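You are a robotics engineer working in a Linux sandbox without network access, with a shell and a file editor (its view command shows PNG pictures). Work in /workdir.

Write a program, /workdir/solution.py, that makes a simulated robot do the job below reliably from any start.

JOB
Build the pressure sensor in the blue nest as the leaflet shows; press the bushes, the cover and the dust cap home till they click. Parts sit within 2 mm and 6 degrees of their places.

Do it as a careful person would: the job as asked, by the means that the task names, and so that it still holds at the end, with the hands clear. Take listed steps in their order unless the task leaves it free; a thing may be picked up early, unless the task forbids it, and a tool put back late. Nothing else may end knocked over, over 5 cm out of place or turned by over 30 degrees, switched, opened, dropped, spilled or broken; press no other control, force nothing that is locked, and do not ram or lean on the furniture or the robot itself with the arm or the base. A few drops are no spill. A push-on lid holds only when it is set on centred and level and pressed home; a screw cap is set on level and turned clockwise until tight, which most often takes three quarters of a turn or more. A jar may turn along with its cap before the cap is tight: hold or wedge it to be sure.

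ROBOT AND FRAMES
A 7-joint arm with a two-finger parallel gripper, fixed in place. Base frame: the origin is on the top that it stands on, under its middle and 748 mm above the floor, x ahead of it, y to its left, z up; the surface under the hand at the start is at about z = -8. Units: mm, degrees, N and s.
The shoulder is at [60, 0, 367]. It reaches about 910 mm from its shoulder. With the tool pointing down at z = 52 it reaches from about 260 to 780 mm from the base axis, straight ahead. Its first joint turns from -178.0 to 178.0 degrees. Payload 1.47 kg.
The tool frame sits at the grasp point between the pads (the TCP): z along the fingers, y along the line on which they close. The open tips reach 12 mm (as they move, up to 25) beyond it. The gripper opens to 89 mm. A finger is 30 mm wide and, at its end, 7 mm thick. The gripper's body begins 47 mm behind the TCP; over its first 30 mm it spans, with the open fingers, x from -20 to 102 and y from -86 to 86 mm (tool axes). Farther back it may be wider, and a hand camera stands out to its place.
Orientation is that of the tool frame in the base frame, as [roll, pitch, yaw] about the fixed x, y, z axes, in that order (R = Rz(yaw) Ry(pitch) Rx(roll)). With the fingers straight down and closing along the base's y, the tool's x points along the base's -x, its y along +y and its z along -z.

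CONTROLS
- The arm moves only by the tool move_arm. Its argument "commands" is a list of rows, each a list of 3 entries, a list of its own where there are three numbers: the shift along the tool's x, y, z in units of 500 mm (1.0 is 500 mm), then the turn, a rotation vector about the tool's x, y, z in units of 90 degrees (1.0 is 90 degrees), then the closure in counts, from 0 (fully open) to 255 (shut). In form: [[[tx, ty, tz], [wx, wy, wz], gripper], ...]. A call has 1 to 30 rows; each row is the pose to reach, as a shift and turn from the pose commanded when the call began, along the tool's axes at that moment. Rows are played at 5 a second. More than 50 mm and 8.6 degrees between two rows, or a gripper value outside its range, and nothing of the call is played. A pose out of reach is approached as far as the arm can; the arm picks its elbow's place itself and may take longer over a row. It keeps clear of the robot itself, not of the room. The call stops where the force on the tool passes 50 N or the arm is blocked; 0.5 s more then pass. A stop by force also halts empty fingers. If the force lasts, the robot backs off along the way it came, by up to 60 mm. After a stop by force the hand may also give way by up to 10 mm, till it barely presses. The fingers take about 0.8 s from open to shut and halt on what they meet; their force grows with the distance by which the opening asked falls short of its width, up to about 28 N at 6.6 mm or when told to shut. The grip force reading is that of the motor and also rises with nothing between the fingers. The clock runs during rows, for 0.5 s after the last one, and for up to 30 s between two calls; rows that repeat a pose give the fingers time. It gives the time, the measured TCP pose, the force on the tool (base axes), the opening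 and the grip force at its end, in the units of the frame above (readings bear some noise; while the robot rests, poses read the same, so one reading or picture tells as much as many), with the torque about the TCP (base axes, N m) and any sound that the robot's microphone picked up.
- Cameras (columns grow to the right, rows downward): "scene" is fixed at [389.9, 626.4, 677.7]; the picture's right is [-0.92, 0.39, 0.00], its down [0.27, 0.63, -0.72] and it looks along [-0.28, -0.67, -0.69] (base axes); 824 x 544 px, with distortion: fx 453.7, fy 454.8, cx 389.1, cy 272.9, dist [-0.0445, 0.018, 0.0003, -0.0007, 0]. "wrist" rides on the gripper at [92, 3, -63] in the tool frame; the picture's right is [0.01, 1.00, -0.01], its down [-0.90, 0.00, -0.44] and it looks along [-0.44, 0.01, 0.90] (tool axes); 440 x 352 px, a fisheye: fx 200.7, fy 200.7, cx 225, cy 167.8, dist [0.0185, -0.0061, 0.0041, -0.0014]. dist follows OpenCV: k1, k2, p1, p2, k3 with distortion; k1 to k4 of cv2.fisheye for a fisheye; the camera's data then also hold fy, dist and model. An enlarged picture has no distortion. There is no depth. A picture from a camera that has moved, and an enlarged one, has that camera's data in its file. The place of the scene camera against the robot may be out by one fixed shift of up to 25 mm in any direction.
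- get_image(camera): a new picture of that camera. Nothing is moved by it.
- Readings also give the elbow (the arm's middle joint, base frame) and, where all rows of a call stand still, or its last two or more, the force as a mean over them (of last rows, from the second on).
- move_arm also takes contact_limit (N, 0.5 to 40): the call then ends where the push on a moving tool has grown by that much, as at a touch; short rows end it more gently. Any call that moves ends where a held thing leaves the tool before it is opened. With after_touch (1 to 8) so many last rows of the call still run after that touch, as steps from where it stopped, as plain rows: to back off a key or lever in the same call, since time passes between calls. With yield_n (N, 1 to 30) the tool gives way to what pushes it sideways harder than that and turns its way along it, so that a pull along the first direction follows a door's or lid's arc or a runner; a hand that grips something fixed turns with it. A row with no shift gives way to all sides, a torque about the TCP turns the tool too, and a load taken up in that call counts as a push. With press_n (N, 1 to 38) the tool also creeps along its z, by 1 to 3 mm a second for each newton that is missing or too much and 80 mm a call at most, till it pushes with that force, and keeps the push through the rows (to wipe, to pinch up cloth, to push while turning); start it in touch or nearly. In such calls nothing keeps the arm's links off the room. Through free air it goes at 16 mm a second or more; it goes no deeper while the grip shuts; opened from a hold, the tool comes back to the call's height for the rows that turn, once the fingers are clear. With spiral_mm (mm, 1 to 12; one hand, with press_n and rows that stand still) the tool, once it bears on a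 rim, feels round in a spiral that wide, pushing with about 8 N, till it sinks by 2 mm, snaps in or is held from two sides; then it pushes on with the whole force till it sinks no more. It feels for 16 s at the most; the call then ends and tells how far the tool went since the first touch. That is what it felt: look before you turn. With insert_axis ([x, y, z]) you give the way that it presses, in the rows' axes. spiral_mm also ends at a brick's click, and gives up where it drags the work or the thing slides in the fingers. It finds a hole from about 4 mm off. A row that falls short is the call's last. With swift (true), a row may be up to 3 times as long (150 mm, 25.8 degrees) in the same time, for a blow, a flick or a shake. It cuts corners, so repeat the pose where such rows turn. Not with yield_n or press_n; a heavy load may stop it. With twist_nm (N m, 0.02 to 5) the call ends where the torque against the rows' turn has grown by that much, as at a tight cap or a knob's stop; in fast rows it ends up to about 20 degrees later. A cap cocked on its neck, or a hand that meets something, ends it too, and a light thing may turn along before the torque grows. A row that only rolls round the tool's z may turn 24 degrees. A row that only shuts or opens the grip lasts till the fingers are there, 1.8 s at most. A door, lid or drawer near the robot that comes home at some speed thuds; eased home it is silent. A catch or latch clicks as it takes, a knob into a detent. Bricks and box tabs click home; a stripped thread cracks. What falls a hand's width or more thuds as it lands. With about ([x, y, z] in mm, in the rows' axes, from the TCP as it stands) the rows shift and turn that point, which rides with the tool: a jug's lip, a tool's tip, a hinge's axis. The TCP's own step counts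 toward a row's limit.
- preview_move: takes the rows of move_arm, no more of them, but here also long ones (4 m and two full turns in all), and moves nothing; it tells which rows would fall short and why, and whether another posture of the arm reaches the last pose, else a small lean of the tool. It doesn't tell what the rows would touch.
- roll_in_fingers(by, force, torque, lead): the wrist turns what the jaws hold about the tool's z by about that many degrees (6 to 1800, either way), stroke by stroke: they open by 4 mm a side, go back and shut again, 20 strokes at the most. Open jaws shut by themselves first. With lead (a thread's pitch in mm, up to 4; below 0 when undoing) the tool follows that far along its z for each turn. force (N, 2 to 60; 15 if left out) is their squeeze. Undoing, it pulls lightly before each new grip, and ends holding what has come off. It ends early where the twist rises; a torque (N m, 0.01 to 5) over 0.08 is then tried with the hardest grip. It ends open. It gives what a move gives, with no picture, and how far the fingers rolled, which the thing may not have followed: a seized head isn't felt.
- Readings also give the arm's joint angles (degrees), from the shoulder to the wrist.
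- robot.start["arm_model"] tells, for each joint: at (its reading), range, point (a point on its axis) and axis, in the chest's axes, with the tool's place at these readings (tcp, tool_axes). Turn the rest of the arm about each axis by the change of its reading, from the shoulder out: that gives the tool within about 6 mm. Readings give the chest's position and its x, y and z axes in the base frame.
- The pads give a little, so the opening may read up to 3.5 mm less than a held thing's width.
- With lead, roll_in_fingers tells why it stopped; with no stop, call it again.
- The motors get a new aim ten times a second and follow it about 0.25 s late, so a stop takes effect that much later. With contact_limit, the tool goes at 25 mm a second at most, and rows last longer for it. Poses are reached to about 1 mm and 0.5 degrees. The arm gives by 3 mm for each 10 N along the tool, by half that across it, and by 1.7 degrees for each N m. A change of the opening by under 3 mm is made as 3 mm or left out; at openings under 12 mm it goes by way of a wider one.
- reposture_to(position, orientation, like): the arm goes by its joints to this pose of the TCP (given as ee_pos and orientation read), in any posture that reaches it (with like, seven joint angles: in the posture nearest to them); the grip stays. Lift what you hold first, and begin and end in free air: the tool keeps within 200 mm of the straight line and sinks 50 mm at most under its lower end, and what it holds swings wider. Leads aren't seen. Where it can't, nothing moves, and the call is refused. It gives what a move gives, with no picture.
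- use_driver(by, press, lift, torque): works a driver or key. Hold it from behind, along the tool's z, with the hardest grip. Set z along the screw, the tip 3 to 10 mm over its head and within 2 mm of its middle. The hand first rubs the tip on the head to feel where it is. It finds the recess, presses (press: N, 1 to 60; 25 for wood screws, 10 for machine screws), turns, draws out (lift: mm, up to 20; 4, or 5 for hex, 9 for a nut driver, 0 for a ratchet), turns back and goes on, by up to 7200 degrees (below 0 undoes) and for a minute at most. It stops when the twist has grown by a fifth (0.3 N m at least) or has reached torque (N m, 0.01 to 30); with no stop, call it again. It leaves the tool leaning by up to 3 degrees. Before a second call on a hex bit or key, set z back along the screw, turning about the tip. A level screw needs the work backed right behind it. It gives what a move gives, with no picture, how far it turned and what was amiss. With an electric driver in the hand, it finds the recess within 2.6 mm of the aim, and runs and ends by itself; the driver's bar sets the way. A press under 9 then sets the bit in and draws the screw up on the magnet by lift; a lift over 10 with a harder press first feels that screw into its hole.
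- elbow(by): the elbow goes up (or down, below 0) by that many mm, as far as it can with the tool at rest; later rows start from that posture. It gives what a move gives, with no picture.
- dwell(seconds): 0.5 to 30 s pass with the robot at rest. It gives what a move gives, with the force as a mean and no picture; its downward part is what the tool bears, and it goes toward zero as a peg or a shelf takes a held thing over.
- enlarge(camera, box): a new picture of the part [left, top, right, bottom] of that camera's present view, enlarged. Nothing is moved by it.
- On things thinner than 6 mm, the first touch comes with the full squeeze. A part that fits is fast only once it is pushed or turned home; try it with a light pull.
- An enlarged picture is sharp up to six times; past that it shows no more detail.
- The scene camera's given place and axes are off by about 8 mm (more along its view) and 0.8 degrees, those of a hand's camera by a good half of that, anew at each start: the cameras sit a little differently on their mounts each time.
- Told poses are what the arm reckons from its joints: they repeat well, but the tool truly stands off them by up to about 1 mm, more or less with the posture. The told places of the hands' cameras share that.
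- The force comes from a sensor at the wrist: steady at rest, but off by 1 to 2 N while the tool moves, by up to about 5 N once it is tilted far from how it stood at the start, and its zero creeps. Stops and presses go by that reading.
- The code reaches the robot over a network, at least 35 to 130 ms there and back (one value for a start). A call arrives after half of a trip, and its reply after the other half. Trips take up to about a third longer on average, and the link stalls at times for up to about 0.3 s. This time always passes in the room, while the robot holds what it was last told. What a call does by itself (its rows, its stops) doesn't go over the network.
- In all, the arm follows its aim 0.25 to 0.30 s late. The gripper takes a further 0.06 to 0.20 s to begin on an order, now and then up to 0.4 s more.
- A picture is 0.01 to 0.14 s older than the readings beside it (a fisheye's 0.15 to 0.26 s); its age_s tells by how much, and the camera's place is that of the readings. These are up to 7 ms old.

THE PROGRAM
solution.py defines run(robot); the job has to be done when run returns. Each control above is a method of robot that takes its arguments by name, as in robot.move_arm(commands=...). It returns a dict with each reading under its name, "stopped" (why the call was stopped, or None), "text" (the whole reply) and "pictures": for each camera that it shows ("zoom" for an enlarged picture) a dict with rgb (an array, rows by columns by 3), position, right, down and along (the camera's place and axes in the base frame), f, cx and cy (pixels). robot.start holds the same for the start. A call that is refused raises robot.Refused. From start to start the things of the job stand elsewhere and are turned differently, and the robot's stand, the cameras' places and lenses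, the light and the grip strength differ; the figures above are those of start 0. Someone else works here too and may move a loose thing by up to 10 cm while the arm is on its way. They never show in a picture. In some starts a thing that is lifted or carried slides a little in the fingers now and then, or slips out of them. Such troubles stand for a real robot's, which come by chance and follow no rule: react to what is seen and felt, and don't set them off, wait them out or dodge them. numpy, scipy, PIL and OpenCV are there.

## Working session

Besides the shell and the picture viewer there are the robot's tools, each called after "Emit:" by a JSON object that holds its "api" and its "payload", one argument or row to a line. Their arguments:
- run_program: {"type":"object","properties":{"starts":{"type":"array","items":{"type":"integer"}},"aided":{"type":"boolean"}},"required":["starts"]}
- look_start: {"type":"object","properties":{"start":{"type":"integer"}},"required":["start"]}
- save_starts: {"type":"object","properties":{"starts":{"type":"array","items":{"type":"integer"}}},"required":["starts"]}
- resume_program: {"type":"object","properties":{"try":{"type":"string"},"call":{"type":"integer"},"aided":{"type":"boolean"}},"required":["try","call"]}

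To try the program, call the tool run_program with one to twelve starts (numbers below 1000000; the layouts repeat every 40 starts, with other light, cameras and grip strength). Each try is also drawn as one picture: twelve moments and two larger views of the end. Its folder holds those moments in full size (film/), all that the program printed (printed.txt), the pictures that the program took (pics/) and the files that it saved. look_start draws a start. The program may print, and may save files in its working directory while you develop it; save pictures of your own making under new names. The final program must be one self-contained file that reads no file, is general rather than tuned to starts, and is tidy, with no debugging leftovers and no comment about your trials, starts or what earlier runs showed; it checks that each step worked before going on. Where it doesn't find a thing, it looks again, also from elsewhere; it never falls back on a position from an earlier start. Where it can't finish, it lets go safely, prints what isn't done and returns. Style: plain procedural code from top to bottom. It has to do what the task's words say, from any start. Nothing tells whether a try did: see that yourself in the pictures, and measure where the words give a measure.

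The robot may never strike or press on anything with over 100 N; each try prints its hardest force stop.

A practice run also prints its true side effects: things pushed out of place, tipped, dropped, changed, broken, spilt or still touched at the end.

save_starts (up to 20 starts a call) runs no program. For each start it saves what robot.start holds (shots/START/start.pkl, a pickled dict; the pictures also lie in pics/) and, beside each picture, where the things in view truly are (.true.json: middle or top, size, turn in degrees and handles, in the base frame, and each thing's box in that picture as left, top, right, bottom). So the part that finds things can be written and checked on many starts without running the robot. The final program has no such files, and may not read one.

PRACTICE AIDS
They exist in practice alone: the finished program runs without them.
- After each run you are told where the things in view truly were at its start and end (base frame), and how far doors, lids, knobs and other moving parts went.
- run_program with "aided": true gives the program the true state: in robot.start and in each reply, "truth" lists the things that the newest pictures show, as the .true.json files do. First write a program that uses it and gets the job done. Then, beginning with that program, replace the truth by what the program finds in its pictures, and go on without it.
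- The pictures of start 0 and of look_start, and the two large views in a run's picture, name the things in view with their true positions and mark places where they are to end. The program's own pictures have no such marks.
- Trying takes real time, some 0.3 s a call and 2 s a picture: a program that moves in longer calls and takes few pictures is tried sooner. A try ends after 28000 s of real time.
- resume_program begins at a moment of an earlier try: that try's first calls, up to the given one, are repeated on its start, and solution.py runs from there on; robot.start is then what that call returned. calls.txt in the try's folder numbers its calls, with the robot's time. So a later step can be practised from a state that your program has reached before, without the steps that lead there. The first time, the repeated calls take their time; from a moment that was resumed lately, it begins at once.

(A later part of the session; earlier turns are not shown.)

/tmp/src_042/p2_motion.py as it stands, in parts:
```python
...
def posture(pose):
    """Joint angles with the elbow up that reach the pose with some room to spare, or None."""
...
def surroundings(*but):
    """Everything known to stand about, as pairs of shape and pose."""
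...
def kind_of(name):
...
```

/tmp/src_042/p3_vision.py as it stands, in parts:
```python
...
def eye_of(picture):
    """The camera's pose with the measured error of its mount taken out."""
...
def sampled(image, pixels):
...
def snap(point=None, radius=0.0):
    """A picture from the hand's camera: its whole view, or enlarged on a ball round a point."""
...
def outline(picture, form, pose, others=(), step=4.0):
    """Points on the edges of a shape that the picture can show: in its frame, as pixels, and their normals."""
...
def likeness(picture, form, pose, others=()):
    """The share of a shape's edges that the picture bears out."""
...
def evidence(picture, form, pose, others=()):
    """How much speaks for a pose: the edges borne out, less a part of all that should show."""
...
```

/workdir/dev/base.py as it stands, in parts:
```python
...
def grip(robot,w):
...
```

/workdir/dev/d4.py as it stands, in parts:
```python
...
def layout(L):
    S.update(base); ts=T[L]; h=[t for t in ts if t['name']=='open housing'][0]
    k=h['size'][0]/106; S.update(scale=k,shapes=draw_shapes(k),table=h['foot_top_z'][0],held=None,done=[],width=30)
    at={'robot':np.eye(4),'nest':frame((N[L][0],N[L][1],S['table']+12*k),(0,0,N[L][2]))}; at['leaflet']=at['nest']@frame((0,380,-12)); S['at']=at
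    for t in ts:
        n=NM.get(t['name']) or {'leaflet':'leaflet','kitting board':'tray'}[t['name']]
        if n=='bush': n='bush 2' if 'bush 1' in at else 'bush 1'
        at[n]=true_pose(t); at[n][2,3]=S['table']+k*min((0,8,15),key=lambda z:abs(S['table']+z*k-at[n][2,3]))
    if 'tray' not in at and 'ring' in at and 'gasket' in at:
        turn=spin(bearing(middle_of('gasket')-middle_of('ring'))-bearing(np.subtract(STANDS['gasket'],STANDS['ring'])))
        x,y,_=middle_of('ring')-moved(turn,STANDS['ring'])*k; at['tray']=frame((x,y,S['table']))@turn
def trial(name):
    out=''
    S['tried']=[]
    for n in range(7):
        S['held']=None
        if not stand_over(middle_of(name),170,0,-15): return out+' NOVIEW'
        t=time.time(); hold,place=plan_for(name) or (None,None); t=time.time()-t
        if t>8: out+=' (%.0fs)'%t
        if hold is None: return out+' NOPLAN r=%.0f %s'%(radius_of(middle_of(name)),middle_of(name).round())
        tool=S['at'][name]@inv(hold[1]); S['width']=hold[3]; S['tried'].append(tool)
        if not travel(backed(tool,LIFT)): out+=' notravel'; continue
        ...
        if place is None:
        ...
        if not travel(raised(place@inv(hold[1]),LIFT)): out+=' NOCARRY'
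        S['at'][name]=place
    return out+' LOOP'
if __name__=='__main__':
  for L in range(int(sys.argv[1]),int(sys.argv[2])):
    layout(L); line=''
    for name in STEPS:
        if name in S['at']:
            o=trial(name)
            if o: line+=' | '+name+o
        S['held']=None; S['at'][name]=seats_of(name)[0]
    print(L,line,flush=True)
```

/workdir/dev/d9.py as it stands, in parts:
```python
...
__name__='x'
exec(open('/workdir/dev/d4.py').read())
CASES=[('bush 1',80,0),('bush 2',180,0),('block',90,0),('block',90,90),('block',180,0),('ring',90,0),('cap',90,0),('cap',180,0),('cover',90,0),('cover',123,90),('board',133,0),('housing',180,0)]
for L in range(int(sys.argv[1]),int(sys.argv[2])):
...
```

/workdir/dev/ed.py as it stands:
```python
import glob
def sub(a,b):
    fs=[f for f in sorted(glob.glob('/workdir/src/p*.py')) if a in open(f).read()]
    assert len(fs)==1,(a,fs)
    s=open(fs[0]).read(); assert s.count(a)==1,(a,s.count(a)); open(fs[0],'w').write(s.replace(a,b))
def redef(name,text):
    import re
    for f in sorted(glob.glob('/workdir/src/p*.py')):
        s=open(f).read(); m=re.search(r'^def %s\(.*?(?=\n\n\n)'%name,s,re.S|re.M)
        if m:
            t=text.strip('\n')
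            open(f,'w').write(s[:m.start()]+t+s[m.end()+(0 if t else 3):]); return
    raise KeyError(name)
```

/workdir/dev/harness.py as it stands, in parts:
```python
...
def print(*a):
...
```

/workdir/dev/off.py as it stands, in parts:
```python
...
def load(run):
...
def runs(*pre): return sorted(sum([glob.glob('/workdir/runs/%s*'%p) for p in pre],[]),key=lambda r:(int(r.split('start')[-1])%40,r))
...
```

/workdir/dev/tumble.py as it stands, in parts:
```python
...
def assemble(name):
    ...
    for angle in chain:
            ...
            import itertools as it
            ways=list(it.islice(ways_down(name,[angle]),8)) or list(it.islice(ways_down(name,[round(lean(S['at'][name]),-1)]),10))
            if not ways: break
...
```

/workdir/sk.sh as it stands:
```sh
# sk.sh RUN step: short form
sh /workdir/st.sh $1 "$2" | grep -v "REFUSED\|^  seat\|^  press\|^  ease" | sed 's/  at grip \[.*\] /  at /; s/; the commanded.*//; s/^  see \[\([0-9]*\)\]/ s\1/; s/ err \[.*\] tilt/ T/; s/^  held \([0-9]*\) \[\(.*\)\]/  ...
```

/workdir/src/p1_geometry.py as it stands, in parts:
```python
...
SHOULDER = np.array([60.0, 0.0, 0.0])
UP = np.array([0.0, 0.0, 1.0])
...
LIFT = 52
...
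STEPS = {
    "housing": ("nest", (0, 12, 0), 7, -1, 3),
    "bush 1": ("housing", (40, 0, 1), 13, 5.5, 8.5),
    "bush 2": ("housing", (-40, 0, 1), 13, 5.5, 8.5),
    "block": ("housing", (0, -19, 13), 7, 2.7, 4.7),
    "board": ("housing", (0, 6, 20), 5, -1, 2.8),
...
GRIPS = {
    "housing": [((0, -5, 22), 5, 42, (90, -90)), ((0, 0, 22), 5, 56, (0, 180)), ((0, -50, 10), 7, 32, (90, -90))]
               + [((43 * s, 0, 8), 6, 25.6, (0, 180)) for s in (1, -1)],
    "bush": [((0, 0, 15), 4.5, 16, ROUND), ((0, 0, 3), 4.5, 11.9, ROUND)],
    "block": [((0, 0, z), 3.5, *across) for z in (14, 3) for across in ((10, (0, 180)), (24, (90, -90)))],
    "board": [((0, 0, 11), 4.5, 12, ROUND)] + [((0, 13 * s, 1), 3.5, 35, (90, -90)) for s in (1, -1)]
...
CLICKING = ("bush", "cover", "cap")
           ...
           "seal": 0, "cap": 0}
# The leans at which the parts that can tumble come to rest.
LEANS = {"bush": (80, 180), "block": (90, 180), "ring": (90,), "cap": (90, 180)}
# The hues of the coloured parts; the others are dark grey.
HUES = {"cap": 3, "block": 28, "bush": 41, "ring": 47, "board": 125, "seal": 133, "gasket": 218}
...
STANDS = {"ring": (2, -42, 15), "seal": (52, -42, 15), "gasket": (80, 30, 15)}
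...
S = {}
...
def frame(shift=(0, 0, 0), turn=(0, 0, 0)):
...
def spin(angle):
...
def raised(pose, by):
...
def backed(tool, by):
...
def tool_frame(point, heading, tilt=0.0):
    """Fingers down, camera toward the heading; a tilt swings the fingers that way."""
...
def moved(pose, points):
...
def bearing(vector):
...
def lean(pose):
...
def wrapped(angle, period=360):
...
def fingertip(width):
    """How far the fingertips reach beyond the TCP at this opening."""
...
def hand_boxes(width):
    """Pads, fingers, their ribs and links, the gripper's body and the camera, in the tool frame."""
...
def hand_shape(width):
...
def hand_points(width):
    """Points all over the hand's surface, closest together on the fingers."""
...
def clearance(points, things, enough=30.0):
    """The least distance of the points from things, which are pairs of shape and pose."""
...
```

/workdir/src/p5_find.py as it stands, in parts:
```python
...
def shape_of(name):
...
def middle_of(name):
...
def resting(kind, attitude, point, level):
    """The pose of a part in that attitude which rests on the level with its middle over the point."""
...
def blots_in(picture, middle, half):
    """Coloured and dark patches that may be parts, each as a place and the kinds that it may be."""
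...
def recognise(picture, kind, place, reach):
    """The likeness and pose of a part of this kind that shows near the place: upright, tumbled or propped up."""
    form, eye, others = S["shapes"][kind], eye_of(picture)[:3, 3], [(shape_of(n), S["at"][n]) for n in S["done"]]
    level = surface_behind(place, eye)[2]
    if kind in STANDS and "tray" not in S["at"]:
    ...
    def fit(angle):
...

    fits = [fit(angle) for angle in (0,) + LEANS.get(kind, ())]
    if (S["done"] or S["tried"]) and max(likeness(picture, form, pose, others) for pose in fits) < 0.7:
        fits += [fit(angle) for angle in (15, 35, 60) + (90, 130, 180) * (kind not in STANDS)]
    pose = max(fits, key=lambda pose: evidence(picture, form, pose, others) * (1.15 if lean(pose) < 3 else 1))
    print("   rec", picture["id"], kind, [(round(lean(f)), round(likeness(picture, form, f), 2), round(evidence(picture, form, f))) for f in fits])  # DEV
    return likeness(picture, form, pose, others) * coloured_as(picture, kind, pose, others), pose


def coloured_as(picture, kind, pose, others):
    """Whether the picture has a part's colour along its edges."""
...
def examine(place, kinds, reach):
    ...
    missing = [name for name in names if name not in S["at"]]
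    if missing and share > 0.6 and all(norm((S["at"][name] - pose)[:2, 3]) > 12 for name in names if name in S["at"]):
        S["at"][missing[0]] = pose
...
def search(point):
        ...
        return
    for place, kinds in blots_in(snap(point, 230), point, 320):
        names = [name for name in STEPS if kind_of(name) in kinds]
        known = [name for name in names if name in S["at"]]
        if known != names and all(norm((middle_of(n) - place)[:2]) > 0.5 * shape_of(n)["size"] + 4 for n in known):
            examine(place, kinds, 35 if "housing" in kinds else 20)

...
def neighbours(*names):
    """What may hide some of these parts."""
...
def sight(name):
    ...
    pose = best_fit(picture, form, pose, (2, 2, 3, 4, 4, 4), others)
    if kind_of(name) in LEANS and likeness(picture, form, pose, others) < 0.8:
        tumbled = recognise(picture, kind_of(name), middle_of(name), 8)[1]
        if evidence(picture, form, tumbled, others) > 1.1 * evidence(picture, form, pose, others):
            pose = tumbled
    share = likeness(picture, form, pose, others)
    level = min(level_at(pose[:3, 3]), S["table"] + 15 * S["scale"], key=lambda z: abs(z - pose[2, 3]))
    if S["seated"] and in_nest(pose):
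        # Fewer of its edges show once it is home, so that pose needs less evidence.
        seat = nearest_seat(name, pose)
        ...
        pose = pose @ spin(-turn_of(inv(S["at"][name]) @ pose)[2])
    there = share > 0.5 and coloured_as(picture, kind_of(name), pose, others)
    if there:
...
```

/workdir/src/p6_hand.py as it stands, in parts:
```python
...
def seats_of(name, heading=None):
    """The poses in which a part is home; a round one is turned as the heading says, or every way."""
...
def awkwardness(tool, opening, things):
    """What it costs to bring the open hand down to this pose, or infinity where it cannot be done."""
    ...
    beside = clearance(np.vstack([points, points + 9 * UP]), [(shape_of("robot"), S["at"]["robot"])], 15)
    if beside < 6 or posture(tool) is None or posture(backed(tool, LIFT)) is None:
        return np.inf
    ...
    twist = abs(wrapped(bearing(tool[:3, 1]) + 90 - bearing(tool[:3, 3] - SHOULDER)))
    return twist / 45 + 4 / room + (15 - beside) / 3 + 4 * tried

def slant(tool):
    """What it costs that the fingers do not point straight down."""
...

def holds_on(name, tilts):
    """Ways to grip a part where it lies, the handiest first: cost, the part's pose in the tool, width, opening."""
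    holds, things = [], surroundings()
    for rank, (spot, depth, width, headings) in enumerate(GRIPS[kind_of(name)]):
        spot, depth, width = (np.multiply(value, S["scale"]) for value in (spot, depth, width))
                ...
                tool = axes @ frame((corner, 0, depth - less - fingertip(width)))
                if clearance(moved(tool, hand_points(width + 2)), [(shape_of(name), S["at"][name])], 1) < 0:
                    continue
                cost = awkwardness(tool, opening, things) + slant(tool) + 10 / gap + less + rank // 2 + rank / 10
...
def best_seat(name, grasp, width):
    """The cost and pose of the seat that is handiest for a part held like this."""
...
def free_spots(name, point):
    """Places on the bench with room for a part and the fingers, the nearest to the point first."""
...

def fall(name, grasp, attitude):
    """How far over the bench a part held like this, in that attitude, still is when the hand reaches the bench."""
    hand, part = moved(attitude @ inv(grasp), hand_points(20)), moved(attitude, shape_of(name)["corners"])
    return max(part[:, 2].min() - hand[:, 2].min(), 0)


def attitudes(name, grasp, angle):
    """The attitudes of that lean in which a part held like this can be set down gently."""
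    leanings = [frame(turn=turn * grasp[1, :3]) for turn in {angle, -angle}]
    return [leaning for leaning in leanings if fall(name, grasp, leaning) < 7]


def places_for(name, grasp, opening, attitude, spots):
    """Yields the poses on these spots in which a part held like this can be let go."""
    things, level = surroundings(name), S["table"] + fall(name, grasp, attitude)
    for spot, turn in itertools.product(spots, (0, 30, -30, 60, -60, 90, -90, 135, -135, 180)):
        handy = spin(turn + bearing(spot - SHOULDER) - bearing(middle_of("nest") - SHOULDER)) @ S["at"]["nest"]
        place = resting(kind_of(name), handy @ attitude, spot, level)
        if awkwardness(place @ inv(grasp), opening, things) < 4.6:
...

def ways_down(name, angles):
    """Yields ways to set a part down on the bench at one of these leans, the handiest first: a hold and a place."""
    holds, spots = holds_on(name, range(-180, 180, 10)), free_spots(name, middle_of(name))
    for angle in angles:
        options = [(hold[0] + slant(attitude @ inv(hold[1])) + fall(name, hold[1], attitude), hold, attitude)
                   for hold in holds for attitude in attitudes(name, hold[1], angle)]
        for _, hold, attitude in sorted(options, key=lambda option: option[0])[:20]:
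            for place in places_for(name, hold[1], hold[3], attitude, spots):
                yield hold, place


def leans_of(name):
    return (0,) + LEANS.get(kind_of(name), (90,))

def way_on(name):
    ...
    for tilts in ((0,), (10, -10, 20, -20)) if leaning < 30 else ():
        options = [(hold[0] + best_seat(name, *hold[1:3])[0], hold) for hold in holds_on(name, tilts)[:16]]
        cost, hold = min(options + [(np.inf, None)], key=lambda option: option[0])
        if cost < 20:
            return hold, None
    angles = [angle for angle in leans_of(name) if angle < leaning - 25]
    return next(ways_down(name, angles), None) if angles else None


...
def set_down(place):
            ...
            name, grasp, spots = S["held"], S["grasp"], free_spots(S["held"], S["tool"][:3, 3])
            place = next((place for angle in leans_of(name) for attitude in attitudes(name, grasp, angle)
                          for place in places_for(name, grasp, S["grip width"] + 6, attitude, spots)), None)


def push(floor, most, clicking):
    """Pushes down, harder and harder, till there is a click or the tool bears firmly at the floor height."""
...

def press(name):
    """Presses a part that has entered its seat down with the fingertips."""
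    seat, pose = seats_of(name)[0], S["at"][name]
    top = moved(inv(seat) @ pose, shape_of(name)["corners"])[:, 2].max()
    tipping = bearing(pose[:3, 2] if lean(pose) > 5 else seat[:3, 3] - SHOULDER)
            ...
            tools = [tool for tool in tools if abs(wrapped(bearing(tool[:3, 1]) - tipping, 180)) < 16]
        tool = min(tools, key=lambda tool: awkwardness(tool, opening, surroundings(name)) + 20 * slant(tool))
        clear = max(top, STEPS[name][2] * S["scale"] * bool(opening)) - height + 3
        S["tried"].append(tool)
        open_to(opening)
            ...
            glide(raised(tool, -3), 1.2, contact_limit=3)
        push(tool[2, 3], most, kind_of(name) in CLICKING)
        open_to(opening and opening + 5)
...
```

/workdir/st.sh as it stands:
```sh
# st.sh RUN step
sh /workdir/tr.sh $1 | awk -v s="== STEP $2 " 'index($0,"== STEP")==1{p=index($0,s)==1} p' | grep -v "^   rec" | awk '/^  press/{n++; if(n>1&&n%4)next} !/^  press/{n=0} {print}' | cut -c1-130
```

```bash
cd /workdir && python3 - <<'EOF'
exec(open('dev/ed.py').read())
sub('''LEANS = {"bush": (80, 180), "block": (90, 180), "ring": (90,), "cap": (90, 180)}
''','''LEANS = {"housing": (90, 180), "bush": (81, 180), "block": (90, 180), "board": (134, 180), "ring": (90,),
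         "gasket": (), "cover": (90, 127), "seal": (), "cap": (90, 180)}
# The lean from which each part still settles back on its base.
SLACKS = {"housing": 25, "bush": 10, "block": 14, "board": 40, "ring": 45, "gasket": 40, "cover": 25, "seal": 40,
          "cap": 24}
''')
sub('# The leans at which the parts that can tumble come to rest.','# The leans at which a part may come to rest after a tumble.')
sub('''                if clearance(moved(tool, hand_points(width + 2)), [(shape_of(name), S["at"][name])], 1) < 0:
''','''                if depth - less < 1.75 or clearance(moved(tool, hand_points(width + 2)), part, 1) < 0:
''')
sub('''    holds, things = [], surroundings()
''','''    holds, things, part = [], surroundings(), [(shape_of(name), S["at"][name])]
''')
redef('attitudes','''
def attitudes(name, grasp, angle):
    """The attitudes in which a part held like this can be let go to settle gently at that lean, with their costs."""
    options = []
    for slack in np.linspace(0, SLACKS[kind_of(name)], 4):
        for turn in {angle + slack, -angle - slack}:
            attitude = frame(turn=turn * grasp[1, :3])
            height = fall(name, grasp, attitude)
            if height < 7:
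                options.append((slant(attitude @ inv(grasp)) + 1.5 * height + slack / 5, attitude))
    return sorted(options, key=lambda option: option[0])
''')
sub('''        options = [(hold[0] + slant(attitude @ inv(hold[1])) + fall(name, hold[1], attitude), hold, attitude)
                   for hold in holds for attitude in attitudes(name, hold[1], angle)]
''','''        options = [(hold[0] + cost, hold, attitude)
                   for hold in holds for cost, attitude in attitudes(name, hold[1], angle)[:1]]
''')
sub('''for attitude in attitudes(name, grasp, angle)
''','''for _, attitude in attitudes(name, grasp, angle)
''')
sub('LEANS.get(kind_of(name), (90,))','LEANS[kind_of(name)]')
sub('''    fits = [fit(angle) for angle in (0,) + LEANS.get(kind, ())]
    if (S["done"] or S["tried"]) and max(likeness(picture, form, pose, others) for pose in fits) < 0.7:
        fits += [fit(angle) for angle in (15, 35, 60) + (90, 130, 180) * (kind not in STANDS)]
''','''    handled = S["done"] or S["tried"]
    fits = [fit(angle) for angle in (0,) + (LEANS[kind] if handled or kind in HUES else ())]
    if handled and max(likeness(picture, form, pose, others) for pose in fits) < 0.75:
        fits += [fit(angle) for angle in (15, 35, 60)]
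''')
sub('''    return likeness(picture, form, pose, others) * coloured_as(picture, kind, pose, others), pose
''','''    share = likeness(picture, form, pose, others)
    enough = 0.72 if kind in HUES and lean(pose) > 5 else 0.6
    return share * (share > enough and in_view(picture, kind, pose, others)), pose
''')
sub('''    """The likeness and pose of a part of this kind that shows near the place: upright, tumbled or propped up."""
    form, eye, others = S["shapes"][kind], eye_of(picture)[:3, 3], [(shape_of(n), S["at"][n]) for n in S["done"]]
''','''    """The likeness, or 0 if it is not there, and the pose of a part near the place: upright, tumbled or propped up."""
    form, eye = S["shapes"][kind], eye_of(picture)[:3, 3]
    others = [(shape_of(name), S["at"][name]) for name in ["nest"] + S["done"]]
''')
redef('coloured_as','''
def in_view(picture, kind, pose, others):
    """Whether enough of a part would show at this pose, and the picture has its colour there."""
    _, pixels, normals = outline(picture, S["shapes"][kind], pose, [picture["hand"]] + others)
    if len(pixels) <= 0.3 * len(outline(picture, S["shapes"][kind], pose, [picture["hand"]])[1]):
        return False
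    colours = sampled(picture["smooth"], pixels + normals * np.array([-3, 3])[:, None, None])
    hue, saturation, _ = cv2.split(cv2.cvtColor(colours, cv2.COLOR_RGB2HSV))
    return kind not in HUES or ((abs(wrapped(hue - HUES[kind])) < 45) & (saturation > 0.35)).any(0).mean() > 0.3
''')
sub('coloured_as(picture, kind_of(name)','in_view(picture, kind_of(name)')
sub('if missing and share > 0.6 and all(','if missing and share and all(')
sub('''    if kind_of(name) in LEANS and likeness(picture, form, pose, others) < 0.8:
        tumbled = recognise(picture, kind_of(name), middle_of(name), 8)[1]
        if evidence(''','''    if LEANS[kind_of(name)] and likeness(picture, form, pose, others) < (0.8 if kind_of(name) in HUES else 0.6):
        found, tumbled = recognise(picture, kind_of(name), middle_of(name), 8)
        if found and evidence(''')
sub('''    for place, kinds in blots_in(snap(point, 230), point, 320):
''','''    picture = snap(point, 230)
    eye = eye_of(picture)[:3, 3]
    for place, kinds in blots_in(picture, point, 320):
''')
sub('''        if known != names and all(norm((middle_of(n) - place)[:2]) > 0.5 * shape_of(n)["size"] + 4 for n in known):
''','''        gaps = [norm(np.cross(middle_of(name) - eye, place - eye)) / norm(place - eye) - 0.5 * shape_of(name)["size"]
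                for name in known]
        if known != names and min(gaps, default=99) > 3:
''')
sub('''def press(name):
''','''def stiffness(tool):
    """What it costs that the arm is folded so tightly that it would not cushion the end of a click."""
    joints = posture(tool)
    return 0 if joints is None else 2 * max(joints[3] - 168, 0)


def press(name):
''')
sub('''        tool = min(tools, key=lambda tool: awkwardness(tool, opening, surroundings(name)) + 20 * slant(tool))
''','''        tool = min(tools, key=lambda tool: awkwardness(tool, opening, surroundings(name)) + 20 * slant(tool)
                   + clicking * stiffness(tool))
''')
sub('''    seat, pose = seats_of(name)[0], S["at"][name]
''','''    seat, pose, clicking = seats_of(name)[0], S["at"][name], kind_of(name) in CLICKING
''')
sub('push(tool[2, 3], most, kind_of(name) in CLICKING)','push(tool[2, 3], most, clicking)')
EOF
cat > /tmp/t.py <<'EOF'
exec(open('/workdir/dev/off.py').read())
import collections
D=collections.defaultdict(list)
for r in runs('041','042'):
    P=load(r)
    for p in P:
        if p['tag']!='close_up' or 'fit' not in p: continue
        name,M=p['fit']; S.update(mount=p['mount'],at=dict(p['at'])); p['hand']=(hand_shape(p['width']),p['tool'])
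        D[kind_of(name)].append(round(len(outline(p,shape_of(name),M,[p['hand']]+neighbours(name))[1])/max(1,len(outline(p,shape_of(name),M,[p['hand']])[1])),2))
for k,v in D.items(): print(k,len(v),sorted(v)[:6])
EOF
python3 /tmp/t.py; sed -i "s/('bush 1',80,0)/('bush 1',81,0)/" dev/d9.py; (timeout 500 python3 dev/d9.py 4 6 > /tmp/a.txt 2>&1 &) ; timeout 500 python3 dev/d9.py 22 24 > /tmp/b.txt 2>&1; sleep 10; cat /tmp/a.txt /tmp/b.txt
```

```text
housing 54 [0.87, 0.89, 0.93, 0.93, 0.94, 0.94]
bush 138 [0.86, 0.86, 0.86, 0.86, 0.86, 0.87]
block 101 [0.74, 0.75, 0.75, 0.75, 0.75, 0.75]
board 48 [0.74, 0.74, 0.74, 0.75, 0.85, 0.85]
ring 52 [0.55, 0.56, 0.59, 0.64, 0.7, 0.75]
gasket 77 [0.55, 0.55, 0.56, 0.56, 0.56, 0.58]
cover 66 [1.0, 1.0, 1.0, 1.0, 1.0, 1.0]
seal 64 [0.76, 0.76, 0.76, 0.76, 0.76, 0.76]
cap 66 [1.0, 1.0, 1.0, 1.0, 1.0, 1.0]
4 bush 1 81 0 r415 z0  (w16 43>30 c7 f1 L10) tilted 10
22 bush 1 81 0 r305 z0  (w16 51>23 c5 f0 L7) tilted 7
```

```bash
cd /workdir && pkill -f d9.py; python3 - <<'EOF'
exec(open('dev/ed.py').read())
redef('holds_on','''
def grips_on(name, tilts):
    """Yields the ways in which the fingers can close on a part: cost, the tool's pose, and the width there."""
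    for rank, (spot, depth, width, headings) in enumerate(GRIPS[kind_of(name)]):
        spot, depth, width = (np.multiply(value, S["scale"]) for value in (spot, depth, width))
        for heading, tilt in itertools.product(headings, tilts):
            axes = S["at"][name] @ tool_frame(spot, heading, tilt)
            if abs(axes[2, 1]) > 0.45 or axes[2, 2] > -0.4:
                continue
            # Tilted fingers best take the part near their lower corner, and less deep if that corner needs the room.
            for share, shallow in itertools.product((1, 0.5, 0), (0, 0.5, 1)) if tilt else [(0, 0)]:
                corner, less = share * np.clip(30 * axes[2, 0], -12, 12), shallow * (depth - 1.75)
                tool = axes @ frame((corner, 0, depth - less - fingertip(width)))
                yield slant(tool) + 3 * shallow + rank // 2 + rank / 10, tool, width


def holds_on(name, grips):
    """The handiest of these grips that can be made: cost, the part's pose in the tool, width and opening."""
    holds, things = [], surroundings()
    for cost, tool, width in sorted(grips, key=lambda grip: grip[0]):
        if cost == np.inf or len(holds) > 60:
            break
        for gap in (11, 6):
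            opening = max(width + gap, 12.5)
            total = cost + awkwardness(tool, opening, things) + 10 / gap
            if total < np.inf and clearance(moved(tool, hand_points(width + 2)), [(shape_of(name), S["at"][name])]) > 0:
                holds.append((total, inv(tool) @ S["at"][name], width, opening))
                break
    return sorted(holds, key=lambda hold: hold[0])
''')
redef('fall','''
def fall(name, grasp, attitude):
    """How far over the bench a part held like this, in that attitude, still is when the hand reaches the bench."""
    up = (attitude @ inv(grasp))[2]
    hand = (np.reshape(hand_boxes(20), (-1, 3, 2)) * up[:3, None]).min(2).sum(1).min() + up[3]
    return max(moved(attitude, shape_of(name)["corners"])[:, 2].min() - hand, 0)
''')
redef('attitudes','''
def release(name, grasp, angle):
    """The cost and the attitude in which a part held like this is best let go, to settle gently at that lean."""
    options = [(np.inf, None)]
    for slack, side in itertools.product(np.linspace(0, 27 if angle else SLACKS[kind_of(name)], 4), (1, -1)):
        attitude = frame(turn=side * (angle + slack) * grasp[1, :3])
        height = fall(name, grasp, attitude)
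        if height < 7:
            options.append((slant(attitude @ inv(grasp)) + 1.5 * height + slack / 5, attitude))
    return min(options, key=lambda option: option[0])
''')
redef('places_for','''
def places_for(name, grasp, opening, angle, spots):
    """Yields the poses on these spots in which a part held like this can be let go, to settle at that lean."""
    things, (cost, attitude) = surroundings(name), release(name, grasp, angle)
    for spot, turn in itertools.product(spots, (0, 30, -30, 60, -60, 90, -90, 135, -135, 180)) if cost < np.inf else ():
        handy = spin(turn + bearing(spot - SHOULDER) - bearing(middle_of("nest") - SHOULDER)) @ S["at"]["nest"]
        place = resting(kind_of(name), handy @ attitude, spot, S["table"] + fall(name, grasp, attitude))
        if awkwardness(place @ inv(grasp), opening, things) < 4.6:
            yield place
''')
redef('ways_down','''
def ways_down(name, angles):
    """Yields ways to set a part down on the bench at one of these leans, the handiest first: a hold and a place."""
    for angle in angles:
        spots = free_spots(name, middle_of(name))
        grips = [(cost + release(name, inv(tool) @ S["at"][name], angle)[0], tool, width)
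                 for cost, tool, width in grips_on(name, range(-180, 180, 10))]
        for hold in holds_on(name, grips)[:20]:
            for place in places_for(name, hold[1], hold[3], angle, spots):
                yield hold, place
''')
sub('''        options = [(hold[0] + best_seat(name, *hold[1:3])[0], hold) for hold in holds_on(name, tilts)[:16]]
''','''        holds = holds_on(name, grips_on(name, tilts))
        options = [(hold[0] + best_seat(name, *hold[1:3])[0], hold) for hold in holds[:24]]
''')
sub('''    angles = [angle for angle in leans_of(name) if angle < leaning - 25]
    return next(ways_down(name, angles), None) if angles else None
''','''    return next(ways_down(name, [angle for angle in leans_of(name) if angle < leaning - 25]), None)
''')
s=open('dev/d4.py').read()
s=s.replace("        S['at'][name]=place\n","""        a=min(leans_of(name),key=lambda a:abs(a-lean(place)+(12 if a==90 and lean(place)<60 else 0)))
        ax=np.cross(UP,place[:3,2]); ax=ax/max(norm(ax),1e-9)
        S['at'][name]=resting(kind_of(name),frame(turn=ax*(a-lean(place)))@place,moved(place,shape_of(name)['middle']),S['table'])
""")
open('dev/d4.py','w').write(s)
EOF
(timeout 500 python3 dev/d9.py 4 6 > /tmp/a.txt 2>&1 &) ; timeout 500 python3 dev/d9.py 22 24 > /tmp/b.txt 2>&1; sleep 10; cat /tmp/a.txt /tmp/b.txt
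```

```text
4 bush 1 81 0 r415 z0  (w16 43>30 c13 f1 L10)
4 bush 2 180 0 r438 z0  (w12 40>32 c11 f0 L108) (w16 21>50 c11 f0 L10)
4 block 90 0 r396 z0  (w24 50>26 c9 f1 L14)
4 block 90 90 r398 z0  (w10 40>36 c10 f0 L14)
4 block 180 0 r434 z0  (w10 30>33 c13 f0 L117) (w10 40>36 c9 f0 L14)
4 ring 90 0 r585 z0  (w19 20>25 c13 f0 L45)
4 cap 90 0 r494 z0  (w20 33>36 c14 f0 L24)
4 cap 180 0 r529 z0  (w20 30>33 c10 f0 L117) (w20 30>36 c12 f0 L24)
4 cover 90 0 r413 z0  (w50 30>35 c11 f0 L25)
4 cover 123 90 r421 z0  (w64 33>65 c23 f0 L25)
4 board 133 0 r411 z0  (w35 43>50 c19 f0 L40)
4 housing 180 0 r346 z0  (w26 40>32 c13 f0 L108) (w26 30>35 c14 f0 L25)
5 bush 1 81 0 r284 z12  (w16 51>23 c9 f0 L7)
5 bush 2 180 0 r381 z0  (w12 40>32 c11 f0 L108) (w16 21>50 c12 f0 L10)
5 block 90 0 r663 z8  NOPLAN r=663 [ 528. -469.    7.]
5 block 90 90 r664 z8  (w10 10>66 c21 f2 L14)
5 block 180 0 r610 z0  (w24 40>23 c10 f0 L117) (w24 20>56 c18 f0 L14)
5 ring 90 0 r361 z12  (w19 30>15 c12 f0 L45)
5 cap 90 0 r715 z8  (w20 0>66 c25 f1 L24)
5 cap 180 0 r584 z8  (w20 40>23 c10 f0 L117) (w20 30>36 c13 f0 L24)
5 cover 90 0 r153 z0  (11s) NOPLAN r=153 [196.  70.  26.]
5 cover 123 90 r325 z0  (w64 13>20 c6 f0 L90) (w64 30>35 c12 f0 L25)
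5 board 133 0 r448 z0  (w35 53>40 c16 f0 L40)
5 housing 180 0 r255 z12  (9s) NOPLAN r=255 [ 291. -107.   18.]
22 bush 1 81 0 r305 z0  (w16 21>50 c12 f0 L10)
22 bush 2 180 0 r587 z8  (w12 40>32 c13 f0 L108) (w16 41>30 c8 f0 L10)
22 block 90 0 r338 z0  (w24 50>26 c11 f0 L14)
22 block 90 90 r322 z0  (w10 20>56 c17 f0 L14)
22 block 180 0 r159 z0  (w10 30>33 c12 f0 L117) (w10 20>56 c14 f0 L14)
22 ring 90 0 r151 z0  (w19 40>5 c16 f0 L45)
22 cap 90 0 r657 z0  (w20 50>16 c8 f0 L24)
22 cap 180 0 r517 z8  (w20 40>23 c9 f0 L117) (w20 30>36 c12 f0 L24)
22 cover 90 0 r296 z0  (w50 30>35 c12 f0 L25)
22 cover 123 90 r531 z0  (w64 33>65 c21 f0 L25)
22 board 133 0 r411 z0  (w35 13>80 c36 f4 L40)
22 housing 180 0 r288 z0  (w26 50>31 c10 f0 L99) (w26 30>35 c13 f0 L25)
23 bush 1 81 0 r306 z0  (w16 51>20 c8 f0 L10)
23 bush 2 180 0 r382 z0  (w12 40>32 c12 f1 L108) (w16 21>50 c13 f0 L10)
23 block 90 0 r560 z0  (w24 10>66 c20 f2 L14)
23 block 90 90 r188 z0  NOPLAN r=188 [  38. -187.    5.]
23 block 180 0 r381 z11  (w10 40>32 c11 f0 L108) (w10 40>36 c9 f0 L14)
23 ring 90 0 r434 z0  (w19 30>15 c13 f0 L45)
23 cap 90 0 r199 z0  (w20 30>36 c12 f0 L24)
23 cap 180 0 r518 z0  (w20 30>33 c11 f0 L117) (w20 42>26 c14 f0 L24)
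23 cover 90 0 r754 z0  (w50 20>85 c26 f0 L25)
23 cover 123 90 r706 z0  (w64 13>20 c6 f0 L90) (w64 30>35 c12 f0 L25)
23 board 133 0 r351 z0  (w35 53>40 c17 f0 L40)
23 housing 180 0 r491 z0  (w26 40>32 c12 f0 L108) (w26 30>35 c12 f0 L25)
```

```bash
cd /workdir && python3 - <<'EOF'
exec(open('dev/ed.py').read())
sub('''    for slack, side in itertools.product(np.linspace(0, 27 if angle else SLACKS[kind_of(name)], 4), (1, -1)):
        attitude = frame(turn=side * (angle + slack) * grasp[1, :3])
''','''    for share, side in itertools.product(np.linspace(0, 1, 4), (1, -1)):
        attitude = frame(turn=side * (angle + share * slack) * grasp[1, :3])
''')
sub('''    options = [(np.inf, None)]
''','''    options, slack = [(np.inf, None)], 27 if angle else SLACKS[kind_of(name)]
''')
sub('1.5 * height + slack / 5, attitude','1.5 * height + 6 * share ** 2, attitude')
sub('''            place = next((place for angle in leans_of(name) for _, attitude in attitudes(name, grasp, angle)
                          for place in places_for(name, grasp, S["grip width"] + 6, attitude, spots)), None)
''','''            place = next((place for angle in leans_of(name)
                          for place in places_for(name, grasp, S["grip width"] + 6, angle, spots)), None)
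''')
EOF
(timeout 560 python3 dev/d4.py 0 20 > /tmp/a.txt 2>&1 &) ; timeout 560 python3 dev/d4.py 20 40 > /tmp/b.txt 2>&1; sleep 10; cat /tmp/a.txt /tmp/b.txt | grep "|\|rror"
```

```text
0  | bush 2 tilted 10
2  | board tilted 20
3  | bush 2 tilted 10
5  | bush 1 tilted 20 | cover tilted 10
6  | housing tilted 10 | bush 2 tilted 10
7  | cap (21s) (w20 40>32 c5 f0 L8)
8  | block (w10 20>20 c3 f0 L0) | gasket tilted 10
11  | cover tilted 20
12  | bush 1 tilted 10 | cap (8s) tilted 20
13  | block tilted 20
14  | bush 2 tilted 20 | cap tilted 10
15  | cover tilted 20
16  | cap tilted 10
17  | bush 1 tilted 10 | bush 2 tilted 20 | block tilted 20
18  | board tilted 10
19  | housing tilted 10 | bush 1 tilted 10
20  | housing tilted 20 | ring tilted 20 | seal tilted 10 | cap (20s) (w20 30>22 c7 f0 L8)
21  | gasket tilted 10 | cover (9s) tilted 10
23  | cap tilted 10
25  | bush 2 tilted 20 | board tilted 10 | cap (16s) NOPLAN r=152 [144. 127.   6.]
26  | bush 1 (20s) (w16 30>30 c8 f0 L0) | seal tilted 10
27  | bush 1 tilted 10
28  | cover tilted 10
29  | bush 1 tilted 20
31  | bush 2 tilted 10
32  | housing tilted 10 | gasket tilted 20 | seal tilted 10
33  | housing tilted 10
34  | cover tilted 20 | cap tilted 20
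35  | board (13s) (w12 30>17 c3 f0 L13)
36  | gasket tilted 20 | cap (18s) (w20 30>22 c4 f0 L8)
37  | housing tilted 20 | cover tilted 20
```

```bash
cd /workdir && sh sk.sh 032_start105 cap | cut -c1-400; cat > /tmp/t.py <<'EOF'
__name__='x'
exec(open('/workdir/dev/d4.py').read())
layout(25)
for n in list(STEPS)[:-1]: S['at'][n]=seats_of(n)[0]
S['tried']=[]; name='cap'; print(S['at']['nest'][:3,3],S['table'])
g=list(grips_on(name,range(-180,180,10))); print(len(g))
H=holds_on(name,g)
for h in H[:8]:
    T=S['at'][name]@inv(h[1]); print(round(h[0],1),round(180-lean(T)),round(bearing(-T[:3,2])),h[1][:3,3].round(1),release(name,h[1],0)[0],len(list(places_for(name,h[1],h[3],0,free_spots(name,middle_of(name))))))
print(np.round(free_spots(name,middle_of(name))))
EOF
python3 /tmp/t.py
```

```text
== STEP cap call 463; s119 0.93 lean 0.0 T 0
M [273.5 -62.7 0. ] t 713.0; s120 0.95 lean 0.0 T 0; at -0.12 slant 30; grip 19.7 19.6; h121 [ 0.01 0.25 -0.43 -0.07 -0.11 0.23] 0.91; s123 0.88 lean 0.0 T 0; s124 0.84 lean 0.0 T 0
M [134.5 -62.5 0. ] t 759.9; s125 0.87 lean 0.0 T 0; at -0.66 slant 0; grip 19.7 19.6; h126 [ 0.44 0.25 -0.04 0.12 0.38 0.24] 0.88; h127 [-0.31 0. -0.35 -0.01 -0.2 0.26] 0.87; down (0, 0) [ 0.45 -0.09 -2.46] [-0.2 -0.3 0.1] [-0.3, 0.3, -0.4]; s129 0.83 lean 0.2 T 0
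M [0.9 1.1 0.9] t 793.4; ! 526 [251.2, 379.7, 101.0] None snap; s131 0.85 lean 0.2 T 0
M [0.3 0.8 0.4] t 818.6;The sensor is built.;
[241.49 360.2    9.55] -2.0
5232
[[123. 325.  -2.]
 [ 92. 353.  -2.]
 [ 90. 383.  -2.]
 [119. 415.  -2.]
 [363. 336.  -2.]
 [394. 307.  -2.]]
```

```bash
cd /workdir && cat >> /tmp/t.py <<'EOF'
import collections
C=collections.Counter(); best=[]
for c,T,w in g:
    op=w+6; pts=moved(raised(T,2),hand_points(op))
    if pts[:,2].min()<S['table']+.3: C['table']+=1; continue
    b=clearance(np.vstack([pts,pts+9*UP]),[(shape_of('robot'),S['at']['robot'])],15)
    if b<6: C['robot']+=1; continue
    rooms={n:round(clearance(pts,[(shape_of(n),S['at'][n])],6),1) for n in S['at']}
    best.append((round(180-lean(T)),round(bearing(-T[:3,2])),round(b,1),{k:v for k,v in rooms.items() if v<.8},posture(T) is not None,posture(backed(T,LIFT)) is not None,round(clearance(moved(T, hand_points(w + 2)), [(shape_of(name), S["at"][name])]),1)))
print(C); 
for b in sorted(set(map(str,best)))[:70:2]: print(b)
P=load('runs/032_start105'); print(P[119]['fit'][1][:3,3],S['table'],S['at']['nest'][:3,3])
EOF
python3 /tmp/t.py | tail -38
```

```text
[241.49 360.2    9.55] -2.0
5232
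[[123. 325.  -2.]
 [ 92. 353.  -2.]
 [ 90. 383.  -2.]
 [119. 415.  -2.]
 [363. 336.  -2.]
 [394. 307.  -2.]]
Counter({'table': 2832, 'robot': 2359})
(40, -8, np.float64(6.3), {'tray': np.float64(-0.8)}, True, True, np.float64(1.0))
(40, -8, np.float64(6.5), {}, False, False, np.float64(1.0))
(40, 7, np.float64(6.3), {'tray': np.float64(-0.8)}, True, True, np.float64(1.1))
(40, 7, np.float64(7.2), {}, False, False, np.float64(1.0))
(50, -8, np.float64(8.4), {}, False, False, np.float64(1.0))
(50, -8, np.float64(9.2), {}, False, False, np.float64(1.0))
(50, 7, np.float64(6.1), {}, False, False, np.float64(1.0))
(50, 7, np.float64(8.7), {}, False, False, np.float64(1.0))
(50, 7, np.float64(9.5), {}, False, False, np.float64(1.0))
(60, -23, np.float64(7.1), {}, False, False, np.float64(1.0))
(60, -8, 15, {}, False, False, np.float64(1.0))
(60, -8, np.float64(11.2), {}, False, False, np.float64(1.0))
(60, -8, np.float64(12.4), {}, False, False, np.float64(1.0))
(60, -8, np.float64(14.1), {}, False, False, np.float64(1.0))
(60, 22, np.float64(6.6), {}, False, False, np.float64(1.0))
(60, 22, np.float64(8.3), {}, False, False, np.float64(1.0))
(60, 7, 15, {}, False, False, np.float64(1.0))
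(60, 7, np.float64(11.0), {}, False, False, np.float64(1.0))
(60, 7, np.float64(11.9), {}, False, False, np.float64(1.0))
(60, 7, np.float64(13.6), {}, False, False, np.float64(1.0))
[144.84 127.92  -1.56] -1.3336856611804198 [238.76 379.95  10.27]
```

```bash
cd /workdir && head -5 /tmp/t.py > /tmp/u.py && cat >> /tmp/u.py <<'EOF'
for c,T,w in grips_on(name,(20,-20,30,-30)):
    if abs(bearing(-T[:3,2])-5)>8: continue
    op=w+6; pts=moved(raised(T,2),hand_points(op))
    R=[(shape_of('robot'),S['at']['robot'])]
    b=clearance(np.vstack([pts,pts+9*UP]),R,15)
    if b>-3: print(round(180-lean(T)),round(c,1),(inv(T)@S['at'][name])[:3,3].round(1),'low %.1f'%(pts[:,2].min()-S['table']),'rob %.1f %.1f'%(b,clearance(pts,R,15)),round(clearance(pts,surroundings('robot')),1),posture(T) is not None,posture(backed(T,LIFT)) is not None)
EOF
python3 /tmp/u.py; grep -A12 "see \[120\]" runs/032_start105/trace.txt | cut -c1-120 | head -8
```

```text
[241.49 360.2    9.55] -2.0
20 1.2 [-3.6  0.  29.1] low 1.8 rob -3.0 -3.0 3.0 False True
20 2.7 [-3.6  0.  31.1] low 3.7 rob -1.8 -1.1 3.0 False True
20 4.2 [-3.6  0.  33.1] low 5.6 rob -2.4 0.5 3.0 False True
30 2.7 [-11.3   0.   28.3] low 2.7 rob -0.9 3.7 3.0 False True
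30 4.2 [-11.3   0.   30.4] low 4.4 rob 0.1 3.5 3.0 False True
30 5.7 [-11.3   0.   32.4] low 6.2 rob 0.3 2.7 3.0 False True
30 2.7 [-5.3  0.  28.3] low -0.3 rob 2.4 2.4 3.0 False False
30 4.2 [-5.3 -0.  30.4] low 1.4 rob 4.1 4.1 3.0 False True
30 5.7 [-5.3  0.  32.4] low 3.2 rob 5.5 5.9 3.0 False True
20 1.2 [ 3.6 -0.  29.1] low 1.8 rob -0.8 -0.8 3.0 True True
20 2.7 [ 3.6 -0.  31.1] low 3.7 rob -1.8 -0.2 3.0 True True
20 4.2 [ 3.6  0.  33.1] low 5.6 rob -2.4 0.5 3.0 True True
30 2.7 [11.3 -0.  28.3] low 2.7 rob -0.9 3.7 3.0 True True
30 4.2 [11.3 -0.  30.4] low 4.4 rob 0.1 3.5 3.0 True True
30 5.7 [11.3 -0.  32.4] low 6.2 rob 0.3 2.7 3.0 True True
30 2.7 [ 5.3 -0.  28.3] low -0.3 rob 4.3 7.7 3.0 True True
30 4.2 [ 5.3 -0.  30.4] low 1.4 rob 4.5 7.5 3.0 True True
30 5.7 [ 5.3 -0.  32.4] low 3.2 rob 5.5 6.3 3.0 True True
30 2.8 [-13.9  -0.   22.5] low -1.0 rob -1.5 1.0 3.0 False False
30 4.3 [-13.9   0.   24.5] low 0.7 rob -1.6 0.3 3.0 False False
30 5.8 [-13.9   0.   26.5] low 2.4 rob -2.5 0.5 3.0 False True
30 2.8 [-7.9  0.  22.5] low -4.0 rob -1.3 -1.3 3.0 False False
30 4.3 [-7.9  0.  24.5] low -2.3 rob 0.4 0.4 3.0 False False
30 5.8 [-7.9  0.  26.5] low -0.6 rob 1.1 2.1 3.0 False False
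30 4.3 [-1.9 -0.  24.5] low -5.3 rob -2.6 -2.6 3.0 False False
30 5.8 [-1.9  0.  26.5] low -3.6 rob -0.9 -0.9 3.0 False False
20 1.3 [ 1.3 -0.  22.8] low -4.9 rob -0.8 -0.8 3.0 True True
20 2.8 [ 1.3 -0.  24.8] low -3.0 rob -0.2 -0.2 3.0 True True
20 4.3 [ 1.3  0.  26.8] low -1.1 rob 0.5 0.5 3.0 True True
30 2.8 [13.9 -0.  22.5] low -1.0 rob -1.5 1.0 3.0 True True
30 4.3 [13.9 -0.  24.5] low 0.7 rob -1.6 0.3 3.0 True True
30 5.8 [13.9 -0.  26.5] low 2.4 rob -2.5 0.5 3.0 True True
30 2.8 [ 7.9 -0.  22.5] low -4.0 rob 2.5 5.0 3.0 True True
30 4.3 [ 7.9 -0.  24.5] low -2.3 rob 2.2 4.7 3.0 True True
30 5.8 [ 7.9 -0.  26.5] low -0.6 rob 1.1 5.7 3.0 True True
30 2.8 [ 1.9 -0.  22.5] low -7.0 rob 7.0 8.8 1.5 True True
30 4.3 [ 1.9 -0.  24.5] low -5.3 rob 5.3 9.8 3.0 True True
30 5.8 [ 1.9 -0.  26.5] low -3.6 rob 6.3 10.8 3.0 True True
####   see [120] 0.95 lean 0.0 err [0.8 0.6 0.3] tilt 0
471 726.8 mov [182.1, 127.4, 74.7] [-179.8, 30.1, 0.4] F[1.2, -0.8, -0.9] w30.8 g0.0 j[28, 6, 4, 165, 26, 38, 8]   
472 730.0 mov [159.2, 127.0, 33.3] [-179.8, 30.1, 0.4] F[0.9, -0.6, -0.6] w30.8 g0.1 j[32, 18, 7, 165, 38, 27, 0] {'cont
473 731.9 mov [156.9, 127.7, 29.1] [-179.8, 30.1, 0.4] F[1.4, -1.0, -0.8] w30.8 g0.1 j[32, 19, 8, 165, 39, 26, -1] {'con
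####   at grip [1.4, -1.0, -0.8] -0.12 slant 30
474 733.8 mov [156.9, 127.7, 29.1] [-179.8, 30.1, 0.4] F[1.2, -1.0, -0.6] w19.6 g28.3 j[32, 19, 8, 165, 39, 26, -1]   
####   grip 19.7 19.6 [ 0.5 -0.1 -0.2]
475 735.3 mov [156.1, 127.3, 39.9] [-179.8, 30.1, 0.4] F[1.0, -0.7, -1.1] w19.6 g27.8 j[32, 15, 7, 166, 37, 28, 1]   
```

```bash
cd /workdir && python3 - <<'EOF'
exec(open('dev/ed.py').read())
sub('if beside < 6 or posture','if beside < 2.5 or posture')
sub('(15 - beside) / 3 + 4 * tried','(15 - beside) / 3 + 20 * (beside < 6) + 4 * tried')
sub('len(holds) > 60','len(holds) > 120')
s=open('dev/d4.py').read()
s=s.replace("table=h['foot_top_z'][0],held=None","table=h['foot_top_z'][0],seated=False,held=None")
s=s.replace("    layout(L); line=''\n","""    layout(L); line=''
    if len(sys.argv)>3:
        dz=float(sys.argv[3])-S['table']; S['table']+=dz
        for n in S['at']:
            if n!='robot': S['at'][n]=raised(S['at'][n],dz)
""")
open('dev/d4.py','w').write(s)
import pickle,glob
print(sorted(round(pickle.load(open(r+'/ck_housing.pkl','rb'))['table']) for r in glob.glob('runs/04[12]*')+glob.glob('runs/032*')))
EOF
(timeout 560 python3 dev/d4.py 0 40 2 > /tmp/a.txt 2>&1 &) ; timeout 560 python3 dev/d4.py 0 40 -12 > /tmp/b.txt 2>&1; sleep 5; tail -qn1 /tmp/a.txt /tmp/b.txt; cat /tmp/a.txt /tmp/b.txt | grep "(w\|NO\|not\|rror"
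```

```text
[-9, -9, -9, -8, -8, -8, -7, -6, -6, -6, -5, -5, -3, -2, -2, -2, -1, -1, -1, -1, 0, 0]
25  | bush 2 tilted 20 | board tilted 10 | cap (19s) (w20 30>22 c30 f0 L8)
26  | bush 1 (21s) (w16 30>30 c7 f0 L0) | seal tilted 10
7  | cap (23s) (w20 40>32 c5 f0 L8)
20  | housing tilted 20 | ring tilted 20 | seal (9s) tilted 10 | cap (21s) (w20 30>22 c8 f0 L8)
25  | bush 2 tilted 20 | board tilted 10 | cap (19s) (w20 30>22 c30 f0 L8)
7  | cap (23s) (w20 40>32 c5 f0 L8)
8  | block (w10 20>20 c3 f0 L0) | gasket tilted 10
17  | bush 1 tilted 10 | bush 2 tilted 20 | block (w10 20>20 c3 f0 L0)
25  | bush 2 tilted 20 | board tilted 10 | cap (19s) (w20 30>22 c9 f0 L8)
26  | bush 1 (21s) (w16 30>30 c7 f0 L0) | seal tilted 10
```

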